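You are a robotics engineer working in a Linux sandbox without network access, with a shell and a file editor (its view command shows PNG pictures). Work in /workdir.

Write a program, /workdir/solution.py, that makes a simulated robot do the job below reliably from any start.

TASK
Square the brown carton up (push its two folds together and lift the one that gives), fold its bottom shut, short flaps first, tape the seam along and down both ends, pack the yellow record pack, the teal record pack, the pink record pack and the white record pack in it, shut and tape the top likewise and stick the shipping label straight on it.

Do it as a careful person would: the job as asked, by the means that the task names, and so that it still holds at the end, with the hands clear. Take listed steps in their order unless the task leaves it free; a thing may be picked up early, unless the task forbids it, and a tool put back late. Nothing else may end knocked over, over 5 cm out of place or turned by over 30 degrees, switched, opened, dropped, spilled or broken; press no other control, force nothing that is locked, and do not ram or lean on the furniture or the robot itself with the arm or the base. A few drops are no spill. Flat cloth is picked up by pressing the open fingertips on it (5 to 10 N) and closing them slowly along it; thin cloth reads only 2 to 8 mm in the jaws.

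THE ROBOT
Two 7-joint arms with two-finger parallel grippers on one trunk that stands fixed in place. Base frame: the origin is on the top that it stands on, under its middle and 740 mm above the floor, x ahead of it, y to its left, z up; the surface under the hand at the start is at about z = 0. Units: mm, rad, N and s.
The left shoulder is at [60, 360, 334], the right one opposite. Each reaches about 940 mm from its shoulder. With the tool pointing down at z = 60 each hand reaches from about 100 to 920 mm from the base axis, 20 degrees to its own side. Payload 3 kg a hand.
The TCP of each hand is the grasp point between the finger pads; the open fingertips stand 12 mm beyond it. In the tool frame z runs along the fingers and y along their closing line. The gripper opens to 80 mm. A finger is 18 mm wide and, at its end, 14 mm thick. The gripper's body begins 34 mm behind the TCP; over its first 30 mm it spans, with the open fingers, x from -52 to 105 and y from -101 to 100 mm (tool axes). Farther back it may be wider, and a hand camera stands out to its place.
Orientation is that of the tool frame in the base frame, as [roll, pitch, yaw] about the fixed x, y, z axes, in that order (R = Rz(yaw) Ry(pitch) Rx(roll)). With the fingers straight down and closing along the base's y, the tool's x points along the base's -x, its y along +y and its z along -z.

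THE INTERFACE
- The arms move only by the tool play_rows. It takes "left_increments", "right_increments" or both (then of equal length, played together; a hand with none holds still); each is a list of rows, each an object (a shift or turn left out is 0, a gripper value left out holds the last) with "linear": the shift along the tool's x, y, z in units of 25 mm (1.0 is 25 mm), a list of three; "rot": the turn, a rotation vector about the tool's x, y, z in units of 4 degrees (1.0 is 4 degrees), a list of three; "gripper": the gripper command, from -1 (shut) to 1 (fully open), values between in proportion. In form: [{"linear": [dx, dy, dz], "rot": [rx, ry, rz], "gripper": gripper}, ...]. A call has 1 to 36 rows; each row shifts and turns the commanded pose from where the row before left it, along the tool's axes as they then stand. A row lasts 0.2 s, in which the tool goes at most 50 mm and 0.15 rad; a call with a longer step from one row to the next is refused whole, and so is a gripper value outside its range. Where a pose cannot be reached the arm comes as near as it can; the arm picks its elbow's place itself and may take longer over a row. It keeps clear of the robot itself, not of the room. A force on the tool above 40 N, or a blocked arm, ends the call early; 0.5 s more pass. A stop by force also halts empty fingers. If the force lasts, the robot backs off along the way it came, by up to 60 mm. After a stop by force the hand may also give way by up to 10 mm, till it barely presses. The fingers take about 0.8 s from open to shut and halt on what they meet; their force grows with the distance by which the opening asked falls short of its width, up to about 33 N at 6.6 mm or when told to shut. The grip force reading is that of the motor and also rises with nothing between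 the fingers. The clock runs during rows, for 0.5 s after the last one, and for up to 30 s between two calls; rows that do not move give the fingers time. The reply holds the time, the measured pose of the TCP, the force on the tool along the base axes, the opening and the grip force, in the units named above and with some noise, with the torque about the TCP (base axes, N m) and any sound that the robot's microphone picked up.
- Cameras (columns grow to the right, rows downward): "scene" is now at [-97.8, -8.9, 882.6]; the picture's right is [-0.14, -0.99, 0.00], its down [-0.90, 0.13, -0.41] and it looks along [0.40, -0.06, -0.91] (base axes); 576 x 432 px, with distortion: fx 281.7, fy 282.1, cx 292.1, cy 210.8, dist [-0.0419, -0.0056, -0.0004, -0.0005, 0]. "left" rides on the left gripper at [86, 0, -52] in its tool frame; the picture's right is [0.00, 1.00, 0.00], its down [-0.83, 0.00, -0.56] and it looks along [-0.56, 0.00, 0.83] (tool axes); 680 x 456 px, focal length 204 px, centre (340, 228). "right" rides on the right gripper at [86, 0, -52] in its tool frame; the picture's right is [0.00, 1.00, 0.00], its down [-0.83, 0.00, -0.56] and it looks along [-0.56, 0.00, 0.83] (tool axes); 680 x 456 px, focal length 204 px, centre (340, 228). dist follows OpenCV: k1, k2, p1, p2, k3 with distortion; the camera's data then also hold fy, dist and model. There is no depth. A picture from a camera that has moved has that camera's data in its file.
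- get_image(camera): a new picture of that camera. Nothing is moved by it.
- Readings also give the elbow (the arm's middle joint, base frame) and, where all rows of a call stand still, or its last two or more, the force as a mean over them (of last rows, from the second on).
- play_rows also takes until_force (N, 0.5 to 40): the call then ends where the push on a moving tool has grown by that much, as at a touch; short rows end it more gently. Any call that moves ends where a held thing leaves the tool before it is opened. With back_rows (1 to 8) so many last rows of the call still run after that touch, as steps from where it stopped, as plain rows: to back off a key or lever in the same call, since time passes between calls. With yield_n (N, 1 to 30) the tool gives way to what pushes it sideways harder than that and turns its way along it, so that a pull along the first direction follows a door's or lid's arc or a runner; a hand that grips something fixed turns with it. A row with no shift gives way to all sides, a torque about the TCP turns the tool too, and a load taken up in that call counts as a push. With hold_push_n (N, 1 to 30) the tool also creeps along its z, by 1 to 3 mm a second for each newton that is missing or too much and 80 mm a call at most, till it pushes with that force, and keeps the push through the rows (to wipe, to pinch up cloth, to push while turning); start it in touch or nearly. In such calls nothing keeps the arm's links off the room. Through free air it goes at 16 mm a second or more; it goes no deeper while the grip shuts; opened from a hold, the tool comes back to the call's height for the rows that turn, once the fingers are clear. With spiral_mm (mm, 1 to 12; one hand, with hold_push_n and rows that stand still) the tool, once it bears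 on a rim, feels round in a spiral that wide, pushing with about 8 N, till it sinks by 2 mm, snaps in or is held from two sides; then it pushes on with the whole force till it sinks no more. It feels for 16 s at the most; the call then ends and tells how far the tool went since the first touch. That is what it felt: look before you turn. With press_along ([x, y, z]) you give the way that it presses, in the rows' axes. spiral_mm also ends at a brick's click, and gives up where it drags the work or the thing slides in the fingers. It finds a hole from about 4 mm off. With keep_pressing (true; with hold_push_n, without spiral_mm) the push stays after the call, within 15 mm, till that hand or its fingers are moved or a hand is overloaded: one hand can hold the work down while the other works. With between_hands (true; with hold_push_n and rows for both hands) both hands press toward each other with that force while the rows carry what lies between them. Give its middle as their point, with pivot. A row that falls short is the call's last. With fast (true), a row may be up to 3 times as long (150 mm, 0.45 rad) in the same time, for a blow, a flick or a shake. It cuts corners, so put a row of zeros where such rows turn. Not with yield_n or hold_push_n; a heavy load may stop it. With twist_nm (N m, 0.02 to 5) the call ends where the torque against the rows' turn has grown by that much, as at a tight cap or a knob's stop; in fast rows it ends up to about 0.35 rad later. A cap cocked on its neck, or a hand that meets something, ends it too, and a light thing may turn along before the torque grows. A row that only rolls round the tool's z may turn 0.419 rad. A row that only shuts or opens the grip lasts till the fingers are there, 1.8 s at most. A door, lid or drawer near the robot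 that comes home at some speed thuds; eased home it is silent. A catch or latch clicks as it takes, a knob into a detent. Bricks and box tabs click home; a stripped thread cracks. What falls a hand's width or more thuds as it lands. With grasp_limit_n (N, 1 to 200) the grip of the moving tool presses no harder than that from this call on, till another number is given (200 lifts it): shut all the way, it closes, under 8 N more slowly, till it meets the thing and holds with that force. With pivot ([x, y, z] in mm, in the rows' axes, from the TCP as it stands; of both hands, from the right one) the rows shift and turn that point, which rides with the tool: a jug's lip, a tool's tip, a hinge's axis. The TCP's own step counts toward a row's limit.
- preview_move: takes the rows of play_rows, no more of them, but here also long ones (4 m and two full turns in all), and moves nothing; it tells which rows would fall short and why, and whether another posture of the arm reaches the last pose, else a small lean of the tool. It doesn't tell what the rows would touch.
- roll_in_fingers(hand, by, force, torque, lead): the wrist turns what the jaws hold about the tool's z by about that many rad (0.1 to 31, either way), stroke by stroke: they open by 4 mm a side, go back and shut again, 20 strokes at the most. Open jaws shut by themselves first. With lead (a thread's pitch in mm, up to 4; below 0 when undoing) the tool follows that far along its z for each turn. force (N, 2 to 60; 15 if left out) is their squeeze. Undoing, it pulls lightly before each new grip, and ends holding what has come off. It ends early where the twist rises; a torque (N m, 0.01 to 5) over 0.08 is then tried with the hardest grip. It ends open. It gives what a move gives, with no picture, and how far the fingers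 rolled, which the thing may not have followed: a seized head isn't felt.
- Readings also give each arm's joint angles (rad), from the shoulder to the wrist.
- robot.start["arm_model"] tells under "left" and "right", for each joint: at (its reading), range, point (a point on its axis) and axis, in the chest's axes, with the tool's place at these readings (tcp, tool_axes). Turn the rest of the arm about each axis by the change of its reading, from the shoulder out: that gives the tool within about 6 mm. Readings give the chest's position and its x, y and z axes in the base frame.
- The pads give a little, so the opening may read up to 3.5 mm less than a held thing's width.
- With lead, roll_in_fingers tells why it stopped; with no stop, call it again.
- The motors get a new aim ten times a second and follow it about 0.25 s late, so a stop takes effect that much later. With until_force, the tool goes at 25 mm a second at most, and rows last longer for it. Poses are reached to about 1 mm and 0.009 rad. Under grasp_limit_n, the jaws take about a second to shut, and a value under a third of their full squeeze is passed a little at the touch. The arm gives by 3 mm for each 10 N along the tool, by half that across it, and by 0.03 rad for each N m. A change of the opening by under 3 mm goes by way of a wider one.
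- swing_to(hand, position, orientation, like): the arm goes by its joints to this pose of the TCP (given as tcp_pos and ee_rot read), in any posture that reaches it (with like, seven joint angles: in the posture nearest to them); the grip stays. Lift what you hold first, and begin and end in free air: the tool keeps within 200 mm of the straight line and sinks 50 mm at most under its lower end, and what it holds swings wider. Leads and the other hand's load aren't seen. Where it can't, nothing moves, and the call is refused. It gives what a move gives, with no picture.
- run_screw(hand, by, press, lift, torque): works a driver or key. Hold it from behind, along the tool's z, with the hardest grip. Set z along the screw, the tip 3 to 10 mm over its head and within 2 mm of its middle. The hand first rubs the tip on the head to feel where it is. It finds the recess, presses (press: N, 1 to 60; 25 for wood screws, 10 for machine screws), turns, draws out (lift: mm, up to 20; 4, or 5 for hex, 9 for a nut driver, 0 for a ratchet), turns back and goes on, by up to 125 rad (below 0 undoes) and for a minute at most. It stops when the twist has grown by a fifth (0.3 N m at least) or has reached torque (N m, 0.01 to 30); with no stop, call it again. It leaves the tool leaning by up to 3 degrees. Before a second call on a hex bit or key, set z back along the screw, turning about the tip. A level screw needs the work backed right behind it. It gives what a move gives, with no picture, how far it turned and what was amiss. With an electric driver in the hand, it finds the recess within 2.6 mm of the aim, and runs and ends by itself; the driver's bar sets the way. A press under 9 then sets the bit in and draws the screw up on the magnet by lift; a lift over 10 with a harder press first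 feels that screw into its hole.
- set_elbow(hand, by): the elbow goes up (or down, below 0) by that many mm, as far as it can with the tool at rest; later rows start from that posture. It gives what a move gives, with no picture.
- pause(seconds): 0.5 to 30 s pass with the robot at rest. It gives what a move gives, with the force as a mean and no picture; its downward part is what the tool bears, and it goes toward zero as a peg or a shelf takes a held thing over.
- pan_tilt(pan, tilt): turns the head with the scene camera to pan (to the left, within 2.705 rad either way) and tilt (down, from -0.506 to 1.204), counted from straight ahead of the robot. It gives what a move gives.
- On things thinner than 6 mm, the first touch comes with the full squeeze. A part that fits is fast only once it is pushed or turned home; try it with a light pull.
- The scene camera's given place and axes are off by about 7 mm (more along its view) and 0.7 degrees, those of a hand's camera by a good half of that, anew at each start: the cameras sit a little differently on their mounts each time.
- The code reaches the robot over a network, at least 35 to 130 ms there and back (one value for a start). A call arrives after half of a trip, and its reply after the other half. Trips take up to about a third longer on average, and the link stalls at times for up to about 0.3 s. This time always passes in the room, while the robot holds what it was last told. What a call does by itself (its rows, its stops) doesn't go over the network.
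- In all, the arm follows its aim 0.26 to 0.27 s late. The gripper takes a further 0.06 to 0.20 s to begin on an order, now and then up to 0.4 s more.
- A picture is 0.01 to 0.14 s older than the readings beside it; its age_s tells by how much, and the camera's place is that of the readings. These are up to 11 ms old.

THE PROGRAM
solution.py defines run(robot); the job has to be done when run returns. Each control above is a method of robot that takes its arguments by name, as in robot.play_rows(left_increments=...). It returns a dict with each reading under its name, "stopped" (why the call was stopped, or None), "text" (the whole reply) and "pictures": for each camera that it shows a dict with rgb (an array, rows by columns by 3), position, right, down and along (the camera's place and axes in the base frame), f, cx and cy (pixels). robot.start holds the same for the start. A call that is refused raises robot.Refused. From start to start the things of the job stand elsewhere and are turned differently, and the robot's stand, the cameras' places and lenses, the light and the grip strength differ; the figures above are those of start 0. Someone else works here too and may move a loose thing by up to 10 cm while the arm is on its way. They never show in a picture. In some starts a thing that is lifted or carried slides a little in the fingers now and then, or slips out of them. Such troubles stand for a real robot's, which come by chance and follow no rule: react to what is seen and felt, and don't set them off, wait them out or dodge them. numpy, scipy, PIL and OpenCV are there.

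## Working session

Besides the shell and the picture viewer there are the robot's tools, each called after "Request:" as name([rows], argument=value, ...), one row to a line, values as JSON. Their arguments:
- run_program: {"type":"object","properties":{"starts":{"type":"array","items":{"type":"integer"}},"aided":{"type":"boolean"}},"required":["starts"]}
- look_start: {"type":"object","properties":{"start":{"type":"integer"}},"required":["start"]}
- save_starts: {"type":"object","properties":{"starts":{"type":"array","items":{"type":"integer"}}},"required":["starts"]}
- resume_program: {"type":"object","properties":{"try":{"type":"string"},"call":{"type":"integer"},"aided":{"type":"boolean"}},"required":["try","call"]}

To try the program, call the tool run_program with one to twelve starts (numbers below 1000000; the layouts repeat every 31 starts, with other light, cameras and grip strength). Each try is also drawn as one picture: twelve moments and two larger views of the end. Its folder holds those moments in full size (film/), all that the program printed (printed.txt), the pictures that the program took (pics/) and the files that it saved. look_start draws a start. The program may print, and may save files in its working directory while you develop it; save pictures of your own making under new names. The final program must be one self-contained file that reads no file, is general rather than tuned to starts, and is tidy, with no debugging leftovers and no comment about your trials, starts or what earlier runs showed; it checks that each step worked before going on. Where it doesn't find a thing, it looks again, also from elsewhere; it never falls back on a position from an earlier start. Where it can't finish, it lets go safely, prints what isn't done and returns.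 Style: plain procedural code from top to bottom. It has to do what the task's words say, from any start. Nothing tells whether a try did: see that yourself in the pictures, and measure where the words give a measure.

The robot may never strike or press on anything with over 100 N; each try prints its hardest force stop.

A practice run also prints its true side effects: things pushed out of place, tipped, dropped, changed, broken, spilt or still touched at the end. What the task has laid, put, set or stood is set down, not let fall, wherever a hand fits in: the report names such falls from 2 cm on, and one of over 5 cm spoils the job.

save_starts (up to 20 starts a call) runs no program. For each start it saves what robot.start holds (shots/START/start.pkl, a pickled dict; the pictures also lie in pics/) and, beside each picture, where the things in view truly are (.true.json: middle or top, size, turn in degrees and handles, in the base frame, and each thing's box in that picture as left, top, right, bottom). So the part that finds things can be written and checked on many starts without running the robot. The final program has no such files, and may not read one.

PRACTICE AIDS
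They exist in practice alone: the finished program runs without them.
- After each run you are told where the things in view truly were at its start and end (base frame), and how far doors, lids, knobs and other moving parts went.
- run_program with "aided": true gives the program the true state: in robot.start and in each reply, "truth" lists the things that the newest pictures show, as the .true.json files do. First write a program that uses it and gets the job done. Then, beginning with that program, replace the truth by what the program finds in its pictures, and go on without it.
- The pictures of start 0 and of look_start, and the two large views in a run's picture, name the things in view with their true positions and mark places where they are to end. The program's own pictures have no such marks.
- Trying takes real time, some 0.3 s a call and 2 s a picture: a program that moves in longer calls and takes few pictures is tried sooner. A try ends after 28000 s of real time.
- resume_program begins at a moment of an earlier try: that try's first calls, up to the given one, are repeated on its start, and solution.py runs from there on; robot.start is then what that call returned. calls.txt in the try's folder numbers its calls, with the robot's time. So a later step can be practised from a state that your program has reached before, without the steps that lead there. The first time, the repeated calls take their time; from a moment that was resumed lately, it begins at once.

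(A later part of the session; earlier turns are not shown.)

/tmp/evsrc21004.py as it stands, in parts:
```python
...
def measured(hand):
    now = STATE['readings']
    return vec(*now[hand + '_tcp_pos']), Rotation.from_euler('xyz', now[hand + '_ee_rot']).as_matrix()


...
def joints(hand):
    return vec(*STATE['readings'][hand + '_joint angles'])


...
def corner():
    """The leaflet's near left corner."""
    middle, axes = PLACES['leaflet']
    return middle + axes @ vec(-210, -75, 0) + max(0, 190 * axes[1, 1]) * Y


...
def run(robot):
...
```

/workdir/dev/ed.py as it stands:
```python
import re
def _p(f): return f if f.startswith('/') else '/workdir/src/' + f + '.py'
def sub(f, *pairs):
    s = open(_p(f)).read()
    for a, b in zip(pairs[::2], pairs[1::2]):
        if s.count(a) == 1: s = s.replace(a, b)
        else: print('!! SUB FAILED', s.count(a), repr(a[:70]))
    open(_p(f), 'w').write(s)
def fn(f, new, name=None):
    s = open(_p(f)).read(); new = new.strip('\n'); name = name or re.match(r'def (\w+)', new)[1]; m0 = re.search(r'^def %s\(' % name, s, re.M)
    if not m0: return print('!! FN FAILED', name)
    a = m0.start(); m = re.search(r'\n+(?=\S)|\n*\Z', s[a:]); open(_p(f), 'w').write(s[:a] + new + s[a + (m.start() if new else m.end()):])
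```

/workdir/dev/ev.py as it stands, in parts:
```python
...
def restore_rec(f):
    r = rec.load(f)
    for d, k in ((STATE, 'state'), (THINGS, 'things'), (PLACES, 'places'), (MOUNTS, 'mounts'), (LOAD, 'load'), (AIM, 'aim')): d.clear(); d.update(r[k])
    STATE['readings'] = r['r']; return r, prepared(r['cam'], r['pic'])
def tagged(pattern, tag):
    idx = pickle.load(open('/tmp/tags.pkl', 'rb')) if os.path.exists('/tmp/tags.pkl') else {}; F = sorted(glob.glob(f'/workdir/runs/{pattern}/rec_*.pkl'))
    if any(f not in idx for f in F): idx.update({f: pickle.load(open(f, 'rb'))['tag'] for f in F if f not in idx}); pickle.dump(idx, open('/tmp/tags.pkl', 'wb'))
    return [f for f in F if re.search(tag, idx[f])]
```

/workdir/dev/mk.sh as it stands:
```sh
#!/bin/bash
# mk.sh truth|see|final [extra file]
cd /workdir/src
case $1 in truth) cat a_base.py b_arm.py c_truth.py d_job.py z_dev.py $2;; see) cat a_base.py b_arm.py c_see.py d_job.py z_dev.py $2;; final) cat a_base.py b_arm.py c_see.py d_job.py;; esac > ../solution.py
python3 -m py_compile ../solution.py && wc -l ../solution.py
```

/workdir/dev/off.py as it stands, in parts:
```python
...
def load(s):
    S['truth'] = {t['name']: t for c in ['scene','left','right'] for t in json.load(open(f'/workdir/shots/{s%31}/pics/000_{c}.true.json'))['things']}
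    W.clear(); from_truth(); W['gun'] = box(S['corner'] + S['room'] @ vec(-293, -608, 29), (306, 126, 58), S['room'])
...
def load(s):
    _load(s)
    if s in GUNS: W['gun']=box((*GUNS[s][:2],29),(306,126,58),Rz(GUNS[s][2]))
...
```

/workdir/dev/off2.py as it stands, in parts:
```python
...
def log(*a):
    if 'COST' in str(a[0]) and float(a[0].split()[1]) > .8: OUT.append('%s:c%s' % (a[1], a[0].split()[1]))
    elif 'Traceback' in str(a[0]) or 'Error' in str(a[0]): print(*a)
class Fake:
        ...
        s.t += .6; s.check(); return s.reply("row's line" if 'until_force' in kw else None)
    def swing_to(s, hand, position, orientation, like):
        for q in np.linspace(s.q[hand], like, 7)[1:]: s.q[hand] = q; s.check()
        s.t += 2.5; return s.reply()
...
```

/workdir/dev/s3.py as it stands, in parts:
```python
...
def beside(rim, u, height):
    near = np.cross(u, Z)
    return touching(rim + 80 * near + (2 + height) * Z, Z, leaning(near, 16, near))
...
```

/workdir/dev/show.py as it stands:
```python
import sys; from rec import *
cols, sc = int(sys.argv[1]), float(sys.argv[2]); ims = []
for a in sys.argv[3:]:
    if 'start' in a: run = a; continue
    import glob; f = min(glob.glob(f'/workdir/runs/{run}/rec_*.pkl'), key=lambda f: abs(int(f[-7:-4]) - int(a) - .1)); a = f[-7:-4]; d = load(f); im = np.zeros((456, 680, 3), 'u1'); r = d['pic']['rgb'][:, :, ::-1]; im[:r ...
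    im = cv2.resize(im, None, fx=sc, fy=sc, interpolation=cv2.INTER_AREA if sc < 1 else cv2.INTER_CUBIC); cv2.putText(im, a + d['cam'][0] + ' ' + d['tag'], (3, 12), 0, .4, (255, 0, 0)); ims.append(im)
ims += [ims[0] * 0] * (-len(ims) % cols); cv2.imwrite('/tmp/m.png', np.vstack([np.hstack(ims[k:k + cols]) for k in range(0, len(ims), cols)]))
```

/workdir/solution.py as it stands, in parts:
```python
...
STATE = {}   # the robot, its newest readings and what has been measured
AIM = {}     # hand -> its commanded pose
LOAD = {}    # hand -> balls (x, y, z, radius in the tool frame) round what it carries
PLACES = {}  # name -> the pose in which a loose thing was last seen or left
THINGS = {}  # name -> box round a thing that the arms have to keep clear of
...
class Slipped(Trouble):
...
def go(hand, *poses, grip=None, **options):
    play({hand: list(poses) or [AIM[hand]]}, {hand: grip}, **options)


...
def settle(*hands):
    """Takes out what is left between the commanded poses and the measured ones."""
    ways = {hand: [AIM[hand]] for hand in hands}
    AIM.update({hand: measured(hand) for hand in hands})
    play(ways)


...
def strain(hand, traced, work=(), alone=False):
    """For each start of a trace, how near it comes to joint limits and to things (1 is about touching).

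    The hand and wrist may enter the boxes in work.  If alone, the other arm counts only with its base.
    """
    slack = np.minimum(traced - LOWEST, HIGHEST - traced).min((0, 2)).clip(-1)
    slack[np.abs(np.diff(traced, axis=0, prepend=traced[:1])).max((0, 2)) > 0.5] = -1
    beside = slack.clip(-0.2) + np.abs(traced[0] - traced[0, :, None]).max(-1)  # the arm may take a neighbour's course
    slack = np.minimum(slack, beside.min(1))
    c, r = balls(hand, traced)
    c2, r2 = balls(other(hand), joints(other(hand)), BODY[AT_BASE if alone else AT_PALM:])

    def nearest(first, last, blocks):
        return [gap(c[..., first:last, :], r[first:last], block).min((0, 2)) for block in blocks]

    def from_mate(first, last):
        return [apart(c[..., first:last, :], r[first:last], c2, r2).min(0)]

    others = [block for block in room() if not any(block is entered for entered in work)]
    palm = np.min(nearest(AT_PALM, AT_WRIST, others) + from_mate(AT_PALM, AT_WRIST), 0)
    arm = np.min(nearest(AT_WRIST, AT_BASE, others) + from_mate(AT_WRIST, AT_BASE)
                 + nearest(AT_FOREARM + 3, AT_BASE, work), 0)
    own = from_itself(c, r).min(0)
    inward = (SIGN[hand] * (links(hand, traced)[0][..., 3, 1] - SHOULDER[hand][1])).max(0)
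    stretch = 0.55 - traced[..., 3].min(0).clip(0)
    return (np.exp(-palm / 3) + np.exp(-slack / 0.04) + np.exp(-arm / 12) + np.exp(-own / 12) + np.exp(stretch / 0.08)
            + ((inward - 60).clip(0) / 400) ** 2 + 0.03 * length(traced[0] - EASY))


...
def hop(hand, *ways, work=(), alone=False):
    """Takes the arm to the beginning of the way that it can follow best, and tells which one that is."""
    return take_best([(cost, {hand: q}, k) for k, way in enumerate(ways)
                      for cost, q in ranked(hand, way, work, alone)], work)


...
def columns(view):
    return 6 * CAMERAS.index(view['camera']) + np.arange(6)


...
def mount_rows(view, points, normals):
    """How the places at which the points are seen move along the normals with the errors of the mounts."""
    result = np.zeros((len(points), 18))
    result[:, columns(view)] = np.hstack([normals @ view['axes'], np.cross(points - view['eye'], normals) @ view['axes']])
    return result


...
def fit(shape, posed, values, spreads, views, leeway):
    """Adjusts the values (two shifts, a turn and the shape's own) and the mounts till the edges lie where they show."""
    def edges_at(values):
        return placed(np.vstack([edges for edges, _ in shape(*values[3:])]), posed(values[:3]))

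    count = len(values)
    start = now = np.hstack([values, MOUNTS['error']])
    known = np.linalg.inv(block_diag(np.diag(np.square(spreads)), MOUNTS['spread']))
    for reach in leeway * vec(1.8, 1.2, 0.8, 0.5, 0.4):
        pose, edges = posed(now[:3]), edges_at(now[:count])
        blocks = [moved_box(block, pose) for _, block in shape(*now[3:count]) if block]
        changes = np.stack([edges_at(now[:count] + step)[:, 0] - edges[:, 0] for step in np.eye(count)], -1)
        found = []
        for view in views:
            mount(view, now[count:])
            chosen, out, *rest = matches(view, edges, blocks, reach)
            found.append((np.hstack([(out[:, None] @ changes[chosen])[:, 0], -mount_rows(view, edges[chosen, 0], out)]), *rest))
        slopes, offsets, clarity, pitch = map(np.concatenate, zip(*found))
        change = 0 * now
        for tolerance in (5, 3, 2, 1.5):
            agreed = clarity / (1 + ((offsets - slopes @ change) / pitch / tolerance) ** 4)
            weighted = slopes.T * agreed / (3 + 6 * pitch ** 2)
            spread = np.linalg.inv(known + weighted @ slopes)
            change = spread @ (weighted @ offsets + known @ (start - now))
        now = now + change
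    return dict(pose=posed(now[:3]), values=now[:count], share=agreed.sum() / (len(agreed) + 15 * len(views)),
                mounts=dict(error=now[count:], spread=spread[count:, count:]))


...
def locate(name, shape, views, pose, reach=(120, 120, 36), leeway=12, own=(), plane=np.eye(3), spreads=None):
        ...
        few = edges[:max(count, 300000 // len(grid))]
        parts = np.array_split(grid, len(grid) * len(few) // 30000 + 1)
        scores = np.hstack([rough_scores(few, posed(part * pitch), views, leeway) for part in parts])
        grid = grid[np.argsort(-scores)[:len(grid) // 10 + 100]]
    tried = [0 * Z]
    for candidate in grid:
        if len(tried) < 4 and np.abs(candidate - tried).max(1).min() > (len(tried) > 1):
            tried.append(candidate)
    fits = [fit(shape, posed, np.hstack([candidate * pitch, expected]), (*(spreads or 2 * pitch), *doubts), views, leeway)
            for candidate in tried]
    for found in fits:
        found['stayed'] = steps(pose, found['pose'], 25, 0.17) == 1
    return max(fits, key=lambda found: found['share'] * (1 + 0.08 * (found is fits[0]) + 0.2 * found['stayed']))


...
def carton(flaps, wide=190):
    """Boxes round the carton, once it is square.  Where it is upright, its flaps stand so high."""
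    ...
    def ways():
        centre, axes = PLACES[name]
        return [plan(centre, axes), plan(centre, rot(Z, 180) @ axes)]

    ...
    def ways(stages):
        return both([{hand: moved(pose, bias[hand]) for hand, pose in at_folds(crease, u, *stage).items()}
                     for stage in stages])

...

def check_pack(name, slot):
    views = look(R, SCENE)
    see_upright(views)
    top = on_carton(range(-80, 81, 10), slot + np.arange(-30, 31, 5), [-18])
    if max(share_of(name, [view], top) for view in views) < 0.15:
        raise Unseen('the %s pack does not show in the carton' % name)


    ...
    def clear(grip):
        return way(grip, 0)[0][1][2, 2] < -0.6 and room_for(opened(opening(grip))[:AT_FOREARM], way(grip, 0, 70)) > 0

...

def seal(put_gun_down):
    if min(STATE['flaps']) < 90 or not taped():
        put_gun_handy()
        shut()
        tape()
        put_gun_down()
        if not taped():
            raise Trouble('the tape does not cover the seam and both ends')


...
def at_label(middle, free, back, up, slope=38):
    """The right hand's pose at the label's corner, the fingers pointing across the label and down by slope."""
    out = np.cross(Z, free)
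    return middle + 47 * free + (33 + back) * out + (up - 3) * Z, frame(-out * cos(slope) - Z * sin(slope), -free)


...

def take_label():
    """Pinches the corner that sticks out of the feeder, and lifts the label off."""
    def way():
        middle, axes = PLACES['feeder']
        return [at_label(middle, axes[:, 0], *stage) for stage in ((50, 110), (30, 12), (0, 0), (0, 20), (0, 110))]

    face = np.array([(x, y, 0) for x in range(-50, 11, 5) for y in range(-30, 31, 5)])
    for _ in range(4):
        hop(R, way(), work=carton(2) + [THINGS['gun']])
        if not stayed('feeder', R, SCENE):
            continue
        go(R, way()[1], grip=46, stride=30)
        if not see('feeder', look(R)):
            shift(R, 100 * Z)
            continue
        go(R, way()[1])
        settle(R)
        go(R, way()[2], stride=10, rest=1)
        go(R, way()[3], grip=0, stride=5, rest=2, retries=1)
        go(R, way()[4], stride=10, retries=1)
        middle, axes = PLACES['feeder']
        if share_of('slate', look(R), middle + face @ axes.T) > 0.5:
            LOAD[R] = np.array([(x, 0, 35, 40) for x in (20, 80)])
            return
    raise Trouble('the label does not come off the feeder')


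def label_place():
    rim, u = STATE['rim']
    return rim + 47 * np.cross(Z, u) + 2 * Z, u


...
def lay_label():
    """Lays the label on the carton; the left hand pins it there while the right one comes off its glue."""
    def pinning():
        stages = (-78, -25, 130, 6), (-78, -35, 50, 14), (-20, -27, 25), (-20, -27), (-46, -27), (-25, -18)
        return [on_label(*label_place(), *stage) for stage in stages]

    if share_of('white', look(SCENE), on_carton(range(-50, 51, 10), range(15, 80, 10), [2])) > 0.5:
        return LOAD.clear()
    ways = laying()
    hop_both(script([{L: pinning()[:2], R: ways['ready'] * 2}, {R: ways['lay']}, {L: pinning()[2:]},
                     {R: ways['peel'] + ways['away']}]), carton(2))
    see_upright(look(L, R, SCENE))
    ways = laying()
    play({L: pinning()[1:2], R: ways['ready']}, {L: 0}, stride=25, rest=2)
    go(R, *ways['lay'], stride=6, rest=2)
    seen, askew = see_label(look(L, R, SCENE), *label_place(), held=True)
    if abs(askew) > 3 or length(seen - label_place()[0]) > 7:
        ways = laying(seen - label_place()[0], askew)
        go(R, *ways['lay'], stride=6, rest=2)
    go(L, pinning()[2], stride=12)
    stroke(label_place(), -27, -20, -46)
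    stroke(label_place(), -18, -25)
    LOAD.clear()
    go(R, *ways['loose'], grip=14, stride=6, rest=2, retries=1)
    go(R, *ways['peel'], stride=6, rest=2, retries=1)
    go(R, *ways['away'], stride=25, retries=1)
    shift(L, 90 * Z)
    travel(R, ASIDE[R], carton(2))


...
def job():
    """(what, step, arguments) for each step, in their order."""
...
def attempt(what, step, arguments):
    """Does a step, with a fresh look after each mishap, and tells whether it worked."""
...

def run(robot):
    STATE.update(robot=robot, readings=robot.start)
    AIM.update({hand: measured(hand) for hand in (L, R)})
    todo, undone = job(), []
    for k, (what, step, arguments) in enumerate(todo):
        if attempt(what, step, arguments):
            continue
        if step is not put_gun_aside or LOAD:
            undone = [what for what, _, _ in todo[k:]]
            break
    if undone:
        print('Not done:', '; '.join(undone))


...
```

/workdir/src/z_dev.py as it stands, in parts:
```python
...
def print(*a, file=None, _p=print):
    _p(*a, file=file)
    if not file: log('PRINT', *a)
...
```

View /tmp/m.png

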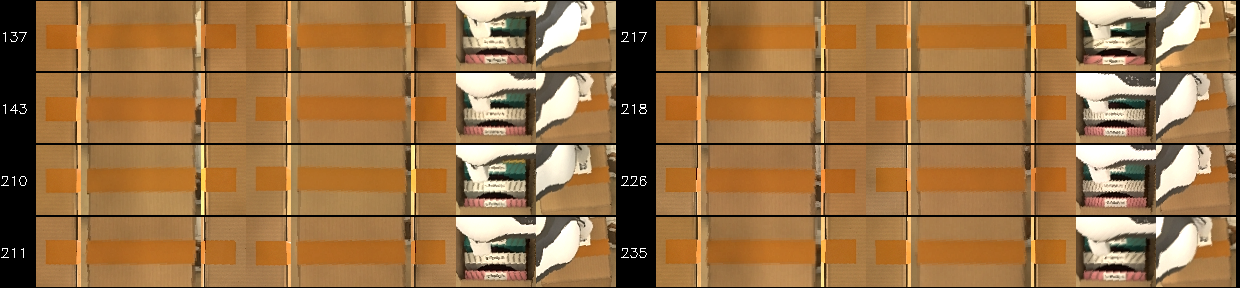

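```bash
cd /workdir/dev; grep -n "TAPED True False" ../runs/094*/log.txt; grep -B12 -A3 "TAPED True False" ../runs/094*/log.txt | cut -c1-170 | sed 's/.*log.txt.//' | head -50; cat > _t.py <<'E'
from ev import *
np.set_printoptions(precision=2)
for f in tagged('094_start226','lay_label$'):
    r,v=restore_rec(f); print(f[-7:-4],r['cam'],joints(L),joints(R), measured(R)[0])
E
python3 _t.py; grep -E "^ *84[1-4]" ../runs/094_start226/calls.txt | cut -c1-400
```

```text
../runs/094_start137/log.txt:418:TAPED True False
../runs/094_start143/log.txt:422:TAPED True False
    see#589 gun [ 129. -686.] 22 sh56 [0. 0. 0.]
    see#589 gun [ 129. -686.] 22 sh57 [0. 0. 0.]
#590 1174 attempt/retreat/put_gun_handy/lay_gun r(128,-687,62) F(0,0,-4) w22   
#591 1180 attempt/retreat/put_gun_handy/lay_gun/feel r(128,-687,37) F(0,1,-5) w22  touch 
#592 1181 attempt/retreat/put_gun_handy/lay_gun/let_go r(128,-687,37) F(0,0,0) w50   
#593 1183 attempt/retreat/put_gun_handy/lay_gun r(128,-686,107) F(0,0,0) w50   
    see#594 gun [ 162. -655.] 22 sh53 [1. 0. 0.]
    share#598 orange 1.00
    see#599 carton [308.  50.] -92 sh41 [ 1. -0.  0. -0. 90. 90. 90.]
#602 1193 attempt/taped/taped l(315,244,194) F(0,0,0) w80   
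#605 1200 attempt/taped/taped r(302,-100,264) F(0,0,0) w80   
    see#608 carton [307.  49.] -92 sh44 [-1. -0.  0. -0. 90. 90. 91.]
TAPED True False
    see#621 carton [306.  48.] -92 sh29 [-1. -1. -0.  0. 90. 90. 90.]
#622 1223 attempt/shut.change l(243,52,326) F(0,0,0) w80 r(430,-47,255) F(0,0,0) w0   
    see#625 carton [307.  48.] -92 sh31 [ 0.  0. -0.  0. 90. 90. 90.]
--
    see#597 gun [ 130. -686.] 22 sh49 [-0.  2.  0.]
    see#597 gun [ 130. -686.] 22 sh50 [0. 0. 1.]
#598 1207 attempt/retreat/put_gun_handy/lay_gun r(130,-686,63) F(0,0,-5) w22   
#599 1213 attempt/retreat/put_gun_handy/lay_gun/feel r(128,-686,38) F(0,-1,-3) w22  touch 
#600 1215 attempt/retreat/put_gun_handy/lay_gun/let_go r(128,-687,38) F(0,0,0) w50   
#601 1216 attempt/retreat/put_gun_handy/lay_gun r(129,-686,107) F(0,0,0) w50   
    see#602 gun [ 160. -655.] 22 sh56 [-1.  0.  0.]
    share#606 orange 1.00
    see#607 carton [312.  50.] -93 sh37 [-1.  1. -0. -0. 90. 90. 90.]
#610 1228 attempt/taped/taped l(322,245,194) F(0,0,0) w80   
#613 1234 attempt/taped/taped r(305,-101,265) F(0,0,0) w80   
    see#616 carton [311.  49.] -93 sh40 [-1. -0.  0.  0. 90. 90. 90.]
TAPED True False
    see#630 carton [309.  49.] -93 sh27 [-2. -0. -1. -0. 90. 89. 90.]
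#631 1262 attempt/shut.change l(245,54,325) F(0,0,0) w80 r(430,-49,255) F(0,0,0) w0   
    see#634 carton [310.  49.] -93 sh29 [ 1. -0.  0. -0. 90. 89. 90.]
833 scene [-2.03  0.24  0.62  1.9  -0.17  1.09 -0.62] [-0.1   0.19 -0.7   2.35  0.49  1.53  1.79] [ 354.7 -546.5  182.1]
839 left [-0.16 -0.88  0.73  2.61  0.61  1.22 -0.47] [ 2.1   0.41 -1.54  2.01  0.65  1.64  1.96] [378.8  -0.9 317.1]
840 right [-0.16 -0.88  0.73  2.61  0.61  1.22 -0.47] [ 2.1   0.41 -1.54  2.01  0.65  1.64  1.96] [378.8  -0.9 317.1]
841 scene [-0.16 -0.88  0.73  2.61  0.61  1.22 -0.47] [ 2.1   0.41 -1.54  2.01  0.65  1.64  1.96] [378.8  -0.9 317.1]
856 scene [-2.02  0.23  0.62  1.9  -0.17  1.09 -0.62] [ 0.29 -0.09 -1.79  2.11 -0.06  1.06 -0.78] [  89.2 -896.2  304.7]
863 left [-0.17 -0.89  0.74  2.61  0.62  1.22 -0.48] [ 2.52 -1.18 -1.39  2.01 -0.61  1.62 -3.23] [378.1  -1.4 316.4]
864 right [-0.17 -0.89  0.74  2.61  0.62  1.22 -0.48] [ 2.52 -1.18 -1.39  2.01 -0.61  1.62 -3.23] [378.1  -1.4 316.4]
865 scene [-0.17 -0.89  0.74  2.61  0.62  1.22 -0.48] [ 2.52 -1.18 -1.39  2.01 -0.61  1.62 -3.23] [378.1  -1.4 316.4]
868 left [-0.06 -0.89  0.85  2.85  0.85  0.89 -0.54] [ 2.51 -1.23 -1.52  2.1  -0.73  1.48 -3.26] [378.2  -2.1 233.8]
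869 right [-0.06 -0.89  0.85  2.85  0.85  0.89 -0.54] [ 2.51 -1.23 -1.52  2.1  -0.73  1.48 -3.26] [378.2  -2.1 233.8]
870 scene [-0.06 -0.89  0.85  2.85  0.85  0.89 -0.54] [ 2.51 -1.23 -1.52  2.1  -0.73  1.48 -3.26] [378.2  -2.1 233.8]
841 1649.2 s get_image
842 1652.2 s play_rows
843 1656.1 s play_rows
844 1658.3 s play_rows
```

```bash
cd /workdir/dev; grep -h COST ../runs/09[34]*/log.txt | awk '{k=$3; n[k]++; if($2>m[k])m[k]=$2; s[k]+=$2} END{for(k in n) printf "%s n=%d mean %.2f max %.2f\n",k,n[k],s[k]/n[k],m[k]}'; cat why.py | head -30; cat blame.py | head -30; grep -h STOP ../runs/08[7]*/log.txt ../runs/09[34]*/log.txt | cut -c1-200
```

```text
attempt/lay_label/hop_both n=21 mean 0.75 max 0.85
attempt/square/hop_both n=1 mean 0.53 max 0.53
attempt/put_gun_handy/lay_gun/fetch_gun/take_gun n=1 mean 0.52 max 0.52
attempt/tape n=5 mean 0.82 max 1.13
attempt/retreat/put_gun_handy/lay_gun/hop n=2 mean 0.59 max 0.59
attempt/stand_up/carry/hop_both n=15 mean 0.62 max 1.54
attempt/turn_over/carry/hop_both n=1 mean 0.56 max 0.56
attempt/put_gun_handy/lay_gun/hop n=25 mean 0.58 max 0.58
attempt/shut/hop_both n=3 mean 0.84 max 1.08
import sys; A=sys.argv[1:]; sys.argv=['x']
exec(open('/workdir/dev/off2.py').read())
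_strain = strain
def strain(*a, **k):
    c = _strain(*a, **k); i = np.argmin(c)
    if c[i] > float(A[1]): print('  ', where()[-40:], a[0], '%.2f' % c[i], a[1][0, i], a[1][-1, i], ' '.join('%s%d' % (n[:2], v[i]) for n, v in parts(*a, **k).items()))
    return c
V = []
for n in map(int, A[2:]):
    f = part(n, int(A[0]), int(A[0])); w = {k: v for k, v in f.worst.items() if v[0] < HUSH.get(k[1], 99)}
    print(n, OUT, {k[1]: round(v[0]) for k, v in w.items()}, corner()[:2])
    if w: v = min(w.values(), key=lambda v: v[0]); V.append((v[1], v[2] + carton(2)))
if V: views(V[:3])
import sys; A=sys.argv[1:]; sys.argv=["x"]
exec(open('/workdir/dev/off2.py').read())
def blame(hand, q0, way):
    T=trace(hand,q0,way)[:,0]; c,r=balls(hand,T)
    for n,b in [*zip(('post','foot','br','table'),FIXED),*THINGS.items()]:
        g=gap(c[:,6:45],r[6:45],b); i,j=np.unravel_index(g.argmin(),g.shape)
        if g.min()<20: print('   ',hand,n,'%.0f'%g.min(),'step',i,'/',len(T),'ball',j+6,c[i,j+6],'tcp',tool(hand,T[i])[0])
_r=ranked
def ranked(hand,way,*a,**k):
    res=_r(hand,way,*a,**k)
    if res[0][0]>0.45 and res[0][1] is not None: print(where(),'%.2f'%res[0][0]); blame(hand,res[0][1],way)
    return res
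for n in A[1:]:
    f=part(int(n),*map(int,A[0].split('-'))); print(n,OUT,{k:round(v[0]) for k,v in f.worst.items() if v[0]<HUSH.get(k[1],99)},corner()[:2],STATE['table'][:2])
#25 59 attempt/put_gun_handy/lay_gun/fetch_gun r(103,-649,62) F(0,0,-1) w0  STOP stopped in row 3 (right hand): the held thing left the tool; the commanded pose is now the measured one 
#154 285 attempt/square l(406,441,14) F(-2,0,7) w0 r(402,10,20) F(0,0,0) w0  STOP stopped in row 6 (left hand): the force on the tool passed its limit at 40 N (the readings are from after the  
#286 561 attempt/put_gun_handy/lay_gun/hop r(-76,-240,454) F(-3,4,-11) w29  STOP stopped in row 3 (right hand): the arm was blocked; the commanded pose is now the measured one {'the right upper arm le
#464 919 attempt/shut.again r(376,-49,283) F(2,-4,5) w0  STOP stopped in row 15 (right hand): the force on the tool passed its limit at 46 N (the readings are from after th 
#270 527 attempt/put_gun_handy/lay_gun r(129,-686,136) F(0,0,0) w0  STOP stopped in row 1 (right hand): the held thing left the tool; the commanded pose is now the measured one 
#450 909 attempt/shut.again r(373,-50,279) F(1,-1,0) w0  STOP stopped in row 16 (right hand): the force on the tool passed its limit at 44 N (the readings are from after th 
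#263 527 attempt/put_gun_handy/lay_gun/hop  STOP stopped (right hand): the held thing left the tool; the commanded pose is now the measured one {'MISSED': [-0.3, -0.2, 0.4, -0.0, -0.0, 0.0, -0.1]}
#293 599 attempt/put_gun_handy/lay_gun/fetch_gun/change_grip/hop_both  STOP stopped (right hand): the held thing left the tool; the commanded pose is now the measured one {'MISSED': [-0.1, 0.0, 0.0, 0
#22 56 attempt/put_gun_handy/lay_gun/fetch_gun/take_gun/grasp r(139,-524,34) F(1,0,3) w22  STOP stopped in row 1 (right hand): the force on the tool passed its limit at 40 N (the readings are from aft
#436 920 attempt/shut.fold_near l(250,68,280) F(-5,1,2) w80  STOP stopped in row 13 (left hand): the force on the tool passed its limit at 47 N (the readings are from after the 
#446 924 attempt/shut.again r(371,-48,282) F(0,-1,1) w0  STOP stopped in row 17 (right hand): the force on the tool passed its limit at 48 N (the readings are from after th 
#395 783 attempt/stow.pink/take_pack/grasp r(458,-756,178) F(-1,0,1) w32  STOP stopped in row 1 (right hand): the force on the tool passed its limit at 40 N (the readings are from after the 
#697 1420 attempt/put_gun_handy/lay_gun/fetch_gun r(261,-724,59) F(0,0,0) w0  STOP stopped in row 9 (right hand): the held thing left the tool; the commanded pose is now the measured one 
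#843 1656 attempt/lay_label r(382,-5,254) F(-1,1,0) w0  STOP stopped in row 17 (right hand): the force on the tool passed its limit at 41 N (the readings are from after th 
```

```bash
cd /workdir/dev; python3 show.py 3 0.7 094_start226 839 840 841 863 864 865
```

```text
(no output)
```

View /tmp/m.png

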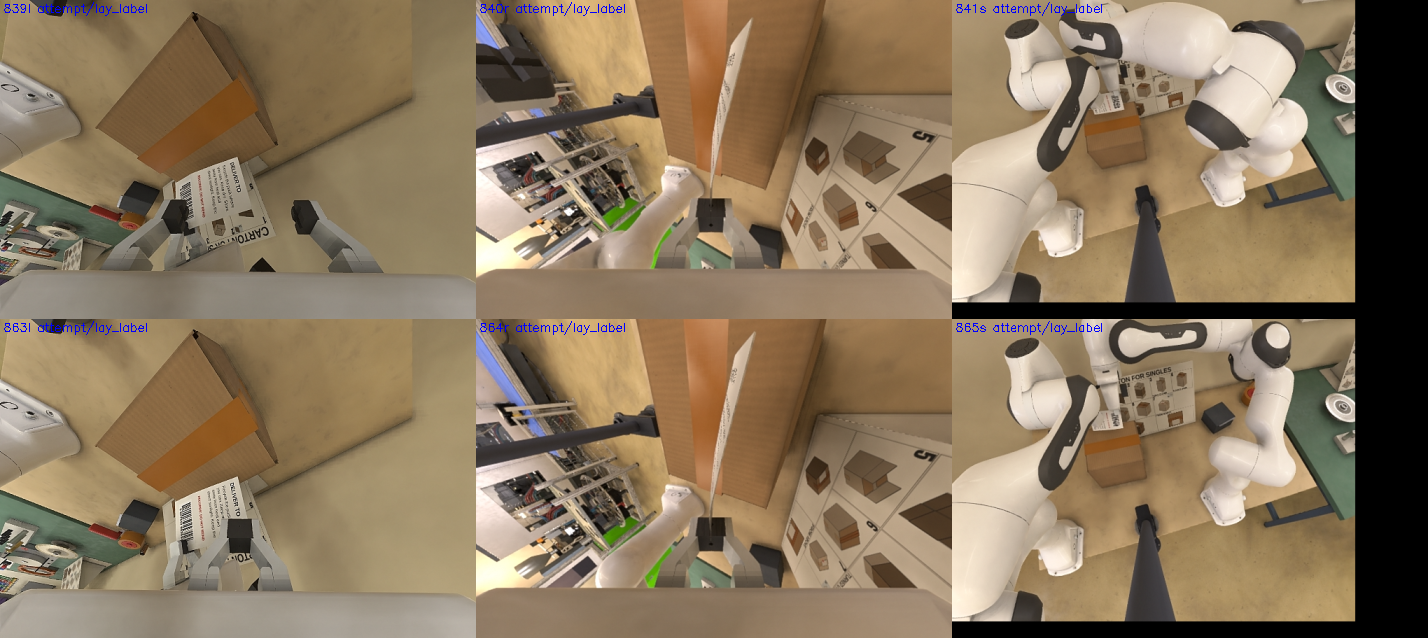

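```bash
cd /workdir/dev; grep -n "^def parts" -A16 off2.py off.py | cut -c1-220 | head -24; cat > _t.py <<'E'
from ev import *
np.set_printoptions(precision=2)
seen=set()
for f in tagged('0[89]*','lay_label$'):
    if pickle.load(open(f,'rb'))['cam']!=R: continue
    r,v=restore_rec(f); run=f.split('/')[-2]
    if joints(R)[6]>0 or run.endswith('235'): print(run,f[-7:-4],joints(R), measured(R)[0][2], corner()[:2])
E
python3 _t.py
```

```text
080_start157 768 [-1.05 -0.41  1.62  2.    0.65  1.64  1.97] 317.0 [454.97  61.23]
080_start157 773 [-1.17 -0.6   1.74  2.08  0.83  1.57  1.81] 233.4 [454.97  61.23]
087_start193 526 [ 2.28  0.49 -1.7   2.08  0.72  1.68  1.92] 317.7 [394.58  29.8 ]
087_start193 531 [ 2.13  0.6  -1.5   2.17  0.84  1.56  1.8 ] 233.8 [394.58  29.8 ]
087_start198 525 [ 2.11  0.4  -1.54  2.01  0.65  1.63  1.96] 317.1 [427.71 -49.69]
087_start198 530 [ 1.97  0.54 -1.38  2.1   0.78  1.53  1.84] 233.6 [427.71 -49.69]
087_start200 529 [-1.04 -0.41  1.61  2.    0.65  1.65  1.95] 317.6 [451.52  29.54]
087_start200 534 [-1.17 -0.56  1.76  2.09  0.8   1.55  1.81] 234.0 [451.52  29.54]
087_start202 547 [ 2.16  0.44 -1.61  2.04  0.7   1.64  1.98] 316.8 [433.08  -2.89]
087_start202 552 [ 2.01  0.57 -1.43  2.12  0.83  1.54  1.85] 234.0 [433.08  -2.89]
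087_start209 505 [-1.06 -0.4   1.62  2.    0.65  1.64  1.96] 316.6 [442.06  -1.33]
087_start209 510 [-1.17 -0.61  1.74  2.08  0.83  1.57  1.8 ] 233.5 [442.06  -1.33]
093_start143 556 [ 2.08  0.41 -1.51  1.99  0.65  1.65  1.94] 316.8 [442.45   7.87]
093_start143 561 [ 1.93  0.51 -1.33  2.08  0.75  1.52  1.84] 234.3 [442.45   7.87]
093_start161 566 [ 2.09  0.43 -1.54  2.    0.66  1.66  1.93] 317.0 [438.94  89.2 ]
093_start161 571 [ 1.95  0.52 -1.35  2.09  0.76  1.52  1.84] 234.9 [438.94  89.2 ]
093_start210 549 [ 2.09  0.41 -1.53  2.    0.65  1.64  1.96] 317.0 [443.46  30.16]
093_start210 554 [ 1.96  0.56 -1.37  2.08  0.79  1.55  1.82] 234.0 [443.46  30.16]
093_start211 560 [ 2.1   0.41 -1.53  2.01  0.65  1.64  1.96] 317.2 [443.52  30.07]
093_start211 565 [ 1.96  0.55 -1.38  2.09  0.79  1.54  1.83] 234.1 [443.52  30.07]
093_start218 559 [ 2.1   0.41 -1.54  2.01  0.66  1.64  1.96] 316.8 [429.73 -24.49]
093_start218 564 [ 1.96  0.56 -1.38  2.09  0.8   1.54  1.83] 233.7 [429.73 -24.49]
093_start224 572 [ 2.28  0.46 -1.69  2.08  0.69  1.66  1.94] 317.1 [393.95  29.64]
093_start224 577 [ 2.13  0.58 -1.49  2.17  0.83  1.54  1.83] 233.7 [393.95  29.64]
093_start226 558 [-0.96 -0.49  1.49  2.05  0.74  1.66  1.96] 316.7 [437.46  39.11]
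093_start226 563 [-1.09 -0.61  1.66  2.15  0.88  1.56  1.85] 234.2 [437.46  39.11]
093_start235 571 [ 2.1   0.4  -1.53  2.01  0.65  1.64  1.96] 317.3 [440.12  49.  ]
093_start235 576 [ 1.97  0.55 -1.38  2.09  0.8   1.54  1.83] 233.4 [440.12  49.  ]
094_start143 750 [ 2.09  0.4  -1.53  2.    0.65  1.64  1.96] 317.4 [442.49   7.96]
094_start143 755 [ 1.95  0.55 -1.36  2.08  0.78  1.54  1.83] 233.7 [442.49   7.96]
094_start210 841 [ 2.1   0.37 -1.53  2.02  0.64  1.62  1.98] 316.7 [443.51  29.83]
094_start210 846 [ 1.96  0.58 -1.39  2.09  0.81  1.55  1.82] 233.4 [443.51  29.83]
094_start211 842 [ 2.1   0.43 -1.54  2.    0.66  1.65  1.94] 317.2 [443.39  30.21]
094_start211 847 [ 1.94  0.52 -1.34  2.09  0.76  1.52  1.84] 234.0 [443.39  30.21]
094_start217 760 [ 2.08  0.4  -1.52  2.    0.65  1.64  1.96] 316.7 [427.92  58.46]
094_start217 765 [ 1.95  0.55 -1.36  2.08  0.78  1.53  1.84] 233.6 [427.92  58.46]
094_start218 849 [ 2.1   0.48 -1.57  2.    0.72  1.68  1.94] 317.1 [429.77 -24.56]
094_start218 854 [ 1.96  0.56 -1.38  2.09  0.81  1.54  1.85] 233.4 [429.77 -24.56]
094_start226 840 [ 2.1   0.41 -1.54  2.01  0.65  1.64  1.96] 317.1 [437.58  39.  ]
094_start235 836 [ 2.07  0.42 -1.51  1.99  0.65  1.65  1.94] 317.1 [440.06  48.98]
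094_start235 841 [ 1.93  0.51 -1.33  2.09  0.75  1.52  1.84] 233.4 [440.06  48.98]
```

```bash
cd /workdir/dev; ./mk.sh final; awk 'length>120{print FILENAME": "FNR": "length}' ../src/[abd]_*.py ../src/c_see.py; python3 -m pyflakes ../solution.py 2>&1 | head; python3 - <<'E'
import ast,re,collections
s=open('/workdir/solution.py').read(); t=ast.parse(s)
names=collections.Counter(n.id for n in ast.walk(t) if isinstance(n,ast.Name) and isinstance(n.ctx,ast.Load))
for n in t.body:
    if isinstance(n,(ast.FunctionDef,ast.ClassDef)) and not names[n.name]: print('unused',n.name)
    if isinstance(n,ast.Assign):
        for x in ast.walk(n.targets[0]):
            if isinstance(x,ast.Name) and not names[x.id]: print('unused',x.id)
for f in ast.walk(t):
    if isinstance(f,ast.FunctionDef):
        used={n.id for n in ast.walk(f) if isinstance(n,ast.Name) and isinstance(n.ctx,ast.Load)}
        for a in f.args.args:
            if a.arg not in used: print('unused arg',f.name,a.arg)
        for n in ast.walk(f):
            if isinstance(n,ast.Name) and isinstance(n.ctx,ast.Store) and n.id not in used and n.id!='_': print('unused local',f.name,n.id)
E
grep -n -B3 "^# -----" ../solution.py | grep -v "^--" | cut -c1-60 | awk 'NR%4==2 && $0!~/-$/' ; tail -c 50 ../solution.py | od -c | tail -3
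```

```text
2254 ../solution.py
../src/c_see.py: 114: 122
../src/c_see.py: 253: 128
../src/c_see.py: 301: 122
python3.13: No module named pyflakes
unused run
0000040   ;       '   .   j   o   i   n   (   u   n   d   o   n   e   )
0000060   )  \n
0000062
```

View /workdir/runs/094_start226/film.png

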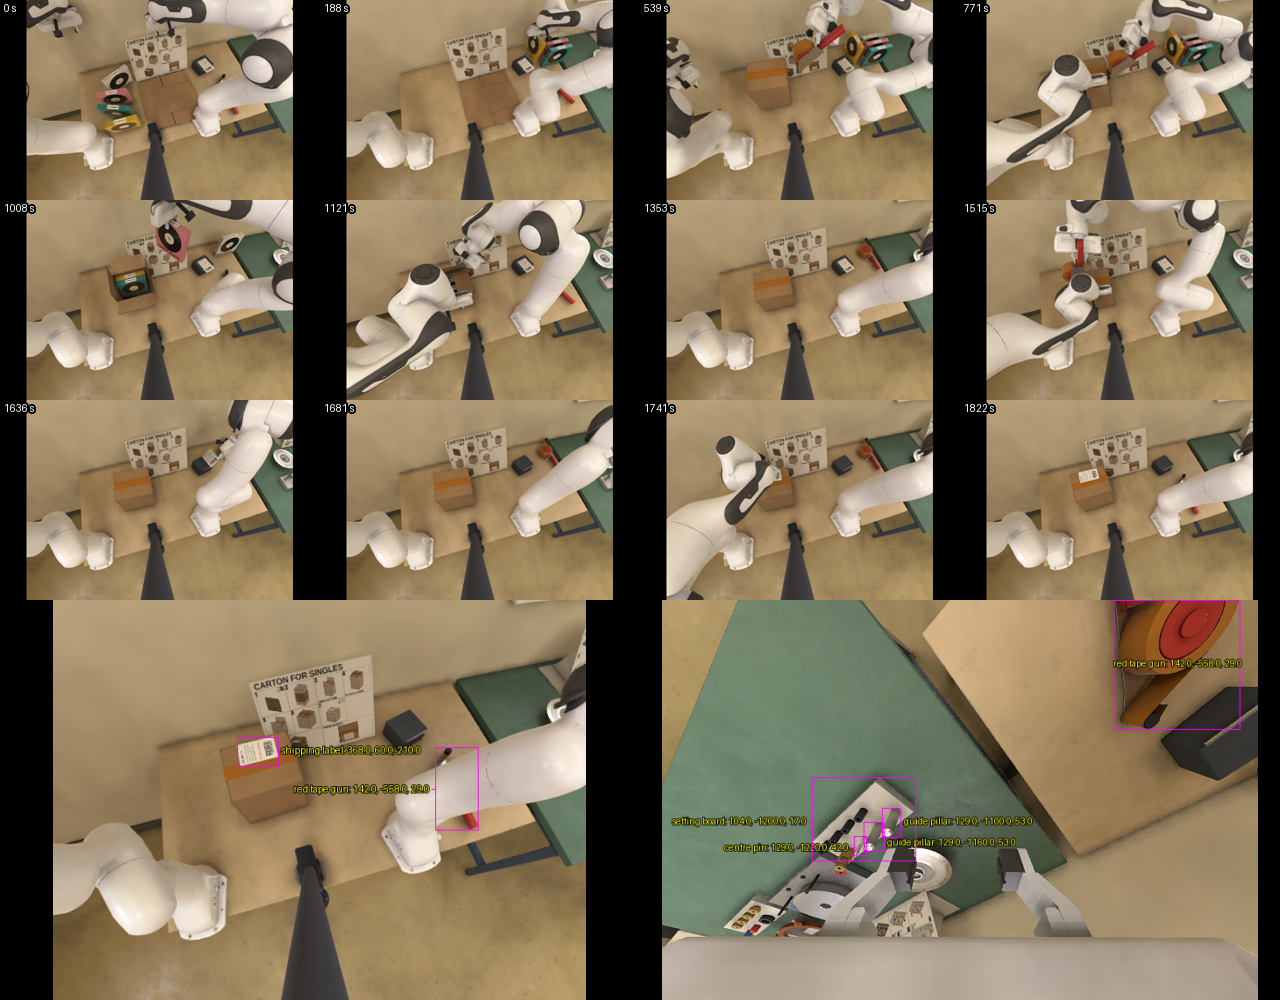

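```bash
cd /workdir/dev; cat > _e.py <<'E'
from ed import *
sub('c_see',
"""    result = np.zeros((len(points), 18))
    result[:, columns(view)] = np.hstack([normals @ view['axes'], np.cross(points - view['eye'], normals) @ view['axes']])
""",
"""    result, levers = np.zeros((len(points), 18)), np.cross(points - view['eye'], normals)
    result[:, columns(view)] = np.hstack([normals @ view['axes'], levers @ view['axes']])
""",
"""            found.append((np.hstack([(out[:, None] @ changes[chosen])[:, 0], -mount_rows(view, edges[chosen, 0], out)]), *rest))
""",
"""            by_values, by_mounts = (out[:, None] @ changes[chosen])[:, 0], -mount_rows(view, edges[chosen, 0], out)
            found.append((np.hstack([by_values, by_mounts]), *rest))
""",
"""    fits = [fit(shape, posed, np.hstack([candidate * pitch, expected]), (*(spreads or 2 * pitch), *doubts), views, leeway)
            for candidate in tried]
""",
"""    spreads = (*(spreads or 2 * pitch), *doubts)
    fits = [fit(shape, posed, np.hstack([candidate * pitch, expected]), spreads, views, leeway) for candidate in tried]
""")
sub('b_arm', "slack = np.minimum(slack, beside.min(1))", "slack = np.minimum(slack, beside.min(1, initial=np.inf))")
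sub('d_job',
'''def take_label():
    """Pinches the corner that sticks out of the feeder, and lifts the label off."""
    def way():
        middle, axes = PLACES['feeder']
        return [at_label(middle, axes[:, 0], *stage) for stage in ((50, 110), (30, 12), (0, 0), (0, 20), (0, 110))]

''',
'''def at_feeder():
    """The right hand's way down to the label on the feeder, and up with it."""
    middle, axes = PLACES['feeder']
    return [at_label(middle, axes[:, 0], *stage) for stage in ((50, 110), (30, 12), (0, 0), (0, 20), (0, 110))]


def take_label():
    """Pinches the corner that sticks out of the feeder, and lifts the label off."""
''',
"hop(R, way(), work=carton(2) + [THINGS['gun']])", "hop(R, at_feeder(), work=carton(2) + [THINGS['gun']])",
"go(R, way()[1], grip=46, stride=30)", "go(R, at_feeder()[1], grip=46, stride=30)",
"""        go(R, way()[1])
        settle(R)
        go(R, way()[2], stride=10, rest=1)
        go(R, way()[3], grip=0, stride=5, rest=2, retries=1)
        go(R, way()[4], stride=10, retries=1)
""",
"""        way = at_feeder()
        go(R, way[1])
        settle(R)
        go(R, way[2], stride=10, rest=1)
        go(R, way[3], grip=0, stride=5, rest=2, retries=1)
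        go(R, way[4], stride=10, retries=1)
""",
'''def label_place():
''',
'''def put_label_back():
    way = at_feeder()[::-1]
    hop(R, way, work=carton(2) + [THINGS['gun']])
    go(R, *way[1:3], stride=10)
    LOAD.clear()
    go(R, *way[3:], grip=46, stride=10)


def label_place():
''',
"""    go(R, *ways['lay'], stride=6, rest=2)
    seen""", """    go(R, *ways['lay'], stride=6, rest=2, retries=1)
    seen""",
"""        go(R, *ways['lay'], stride=6, rest=2)
""", """        go(R, *ways['lay'], stride=6, rest=2, retries=1)
""",
'''def seal(put_gun_down):
''', '''def seal(put_gun_down):
    """Shuts and tapes the upper side, unless that is done already."""
''',
'''def check_pack(name, slot):
''', '''def check_pack(name, slot):
    """Looks whether the pack stands in its slot."""
''')
fn('d_job', '''
def run(robot):
    STATE.update(robot=robot, readings=robot.start)
    AIM.update({hand: measured(hand) for hand in (L, R)})
    todo = job()
    while todo and attempt(*todo[0]):
        del todo[0]
    if todo:
        if todo[0][1] is lay_label and LOAD:
            attempt('putting the label back', put_label_back, ())
        print('Not done:', '; '.join(what for what, _, _ in todo))
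''')
E
python3 _e.py; echo "def shows_tape(*a): return True" > /tmp/stub.txt; grep -n "c_truth" off2.py off.py | cut -c1-200; ./mk.sh final; awk 'length>120{print FNR": "length}' ../solution.py; tail -32 ../solution.py
cat > fin.py <<'E'
"""fin.py PATTERN: checks of a final-build run from its pics alone"""
import sys, glob, json, re, numpy as np, cv2
Z=np.array([0,0,1.])
def load(f):
    j=json.load(open(f)); j=j.get('camera',j) if isinstance(j.get('camera'),dict) else j; j['file']=f[:-5]+'.png'; return j
def warp(j,P,norm=True):
    v=(P-j['position'])@np.column_stack([j['right'],j['down'],j['along']]); x,y=v[...,0]/v[...,2],v[...,1]/v[...,2]; k1,k2=(j.get('dist') or (0,0))[:2]; r=x*x+y*y; s=1+k1*r+k2*r*r
    im=cv2.remap(cv2.imread(j['file']),(j['cx']+j['f']*s*x-.5).astype('f4'),(j['cy']+j.get('fy',j['f'])*s*y-.5).astype('f4'),cv2.INTER_LINEAR)
    return cv2.convertScaleAbs(im,alpha=170/max(np.median(im[...,2]),1)) if norm else im
def red(im): im=np.log(im+8.); return im[...,2]-im[...,1]
rows=[]
for d in sorted(sum((glob.glob('/workdir/runs/'+p) for p in sys.argv[1:]),[]),key=lambda d:(d.split('/')[-1][:3],int(d.split('start')[1]))):
    F=sorted((f for f in glob.glob(d+'/pics/*.json') if 'true' not in f),key=lambda f:int(f.split('/')[-1].split('_')[0])); J=[load(f) for f in F]; cam=[f.split('_')[-1][:-5] for f in F]
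    parts={}; lens={}; top_k=None
    for k in range(len(F)-2):
        if cam[k:k+3]!=['left','right','scene']: continue
        a,b=np.array(J[k]['position']),np.array(J[k+1]['position'])
        if abs(np.linalg.norm(a-b)-500)>15 or abs(a[2]-b[2])>12 or min(abs(a[2]-278),abs(a[2]-367))>12: continue
        top=a[2]<320; rim=(a+b)/2; rim[2]=208 if top else 297; u=(b-a)*(1,1,0); u/=np.linalg.norm(u); far=np.cross(Z,u)
        for side,j in ((-1,J[k]),(1,J[k+1]),(0,J[k+2])):
            A,B=np.meshgrid(np.arange(-120,120,2.) if side==0 else np.arange(10,-80,-2.)[::side],np.arange(70,-70,-2.)); A,B=A[...,None],B[...,None]
            P=rim+B*far+(A*u+2*Z if side==0 else 108*side*u+A*Z); parts[top,side]=warp(j,P)
            r=red(warp(j,P,False)); t=(np.median(r[[29,30,31,39,40,41]],0)-np.median(r[[12,14,56,58]],0))>.08
            lens[top,side]=int(-A[0,t,0].min()) if side and t.any() else '%d%%'%(100*t[10:110].mean())
        if top: top_k,top_pose=k,(rim,u,far)
    extra=[np.zeros((70,80,3),'u1')]*2
    if top_k:
        rim,u,far=top_pose; A,B=np.meshgrid(np.arange(-120,120,3.),np.arange(105,-105,-3.)); P=rim+B[...,None]*far+A[...,None]*u
        packs=[k for k in range(1,top_k) if cam[k-1:k+1]==['right','scene'] and cam[k-2]!='left']
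        if packs: extra[0]=warp(J[packs[-1]],P-18*Z)
        film=sorted(glob.glob(d+'/film/*scene*.png')) or sorted(glob.glob(d+'/film/*.png')); j=dict(J[top_k+2],file=film[-1]); extra[1]=warp(j,P+2*Z)
    print(d.split('start')[1],*[lens.get((t,s),'-') for t in (False,True) for s in (-1,0,1)],end=' | ')
    lab=np.zeros((70,36,3),'u1'); cv2.putText(lab,d.split('start')[1],(0,40),0,.45,(255,255,255))
    rows.append(np.pad(np.hstack([lab]+[parts.get((t,s),np.zeros((70,45 if s else 120,3),'u1')) for t in (False,True) for s in (-1,0,1)]+extra),((1,1),(0,4),(0,0))))
n=(len(rows)+1)//2 if len(rows)>4 else len(rows); rows+=[rows[0]*0]*(-len(rows)%n)
cv2.imwrite('/tmp/m.png',np.hstack([np.vstack(rows[k:k+n]) for k in range(0,len(rows),n)]))
E
ls ../runs/094_start226/film | tail -4; ls ../runs/094_start226/pics | wc -l; ls ../runs/094_start226/pics | tail -3; python3 fin.py '093*'
```

```text
off2.py:3:for _f in ('a_base', 'b_arm', 'c_truth', 'd_job', 'z_dev'): exec(compile(open('/workdir/src/%s.py' % _f).read(), '/workdir/src/%s.py' % _f, 'exec'))
2266 ../solution.py
                   ('laying it on the carton', lay_label, ()),
                   ('wiping it down', wipe_label, ()),
                   ('putting the tape gun back', put_gun_back, ()),
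                   ('drawing the hands back', rest_arms, ())]


def attempt(what, step, arguments):
    """Does a step, with a fresh look after each mishap, and tells whether it worked."""
    troubles = Trouble, STATE['robot'].Refused
    for again in range(8):
        try:
            if again:
                look_again()
            step(*arguments)
            return True
        except troubles as trouble:
            print('Trouble in %s: %s' % (what, trouble))
        with suppress(*troubles):
            retreat()
    return False


def run(robot):
    STATE.update(robot=robot, readings=robot.start)
    AIM.update({hand: measured(hand) for hand in (L, R)})
    todo = job()
    while todo and attempt(*todo[0]):
        del todo[0]
    if todo:
        if todo[0][1] is lay_label and LOAD:
            attempt('putting the label back', put_label_back, ())
        print('Not done:', '; '.join(what for what, _, _ in todo))
08_1636s.png
09_1681s.png
10_1741s.png
11_1822s.png
400
980_right.png
985_scene.json
985_scene.png
137 58 100% 56 58 100% 56 | 143 56 100% 62 64 100% 62 | 144 60 100% 62 54 100% 64 | 161 56 100% 62 56 100% 62 | 210 64 100% 60 52 100% 60 | 211 54 100% 64 66 100% 64 | 217 58 99% 62 62 100% 60 | 218 60 100% 58 56 100% 58 | 224 58 100% 56 62 100% 56 | 226 58 100% 60 56 100% 60 | 230 56 100% 60 58 100% 62 | 235 58 100% 62 58 100% 62 | 
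```

```bash
cd /workdir/dev; cp ../solution.py old/solution_095.py; cp -r ../src old/src_095; md5sum ../solution.py
```

```text
9449cc3e8d82ecd6efa0e5774a46a3ef  ../solution.py
```

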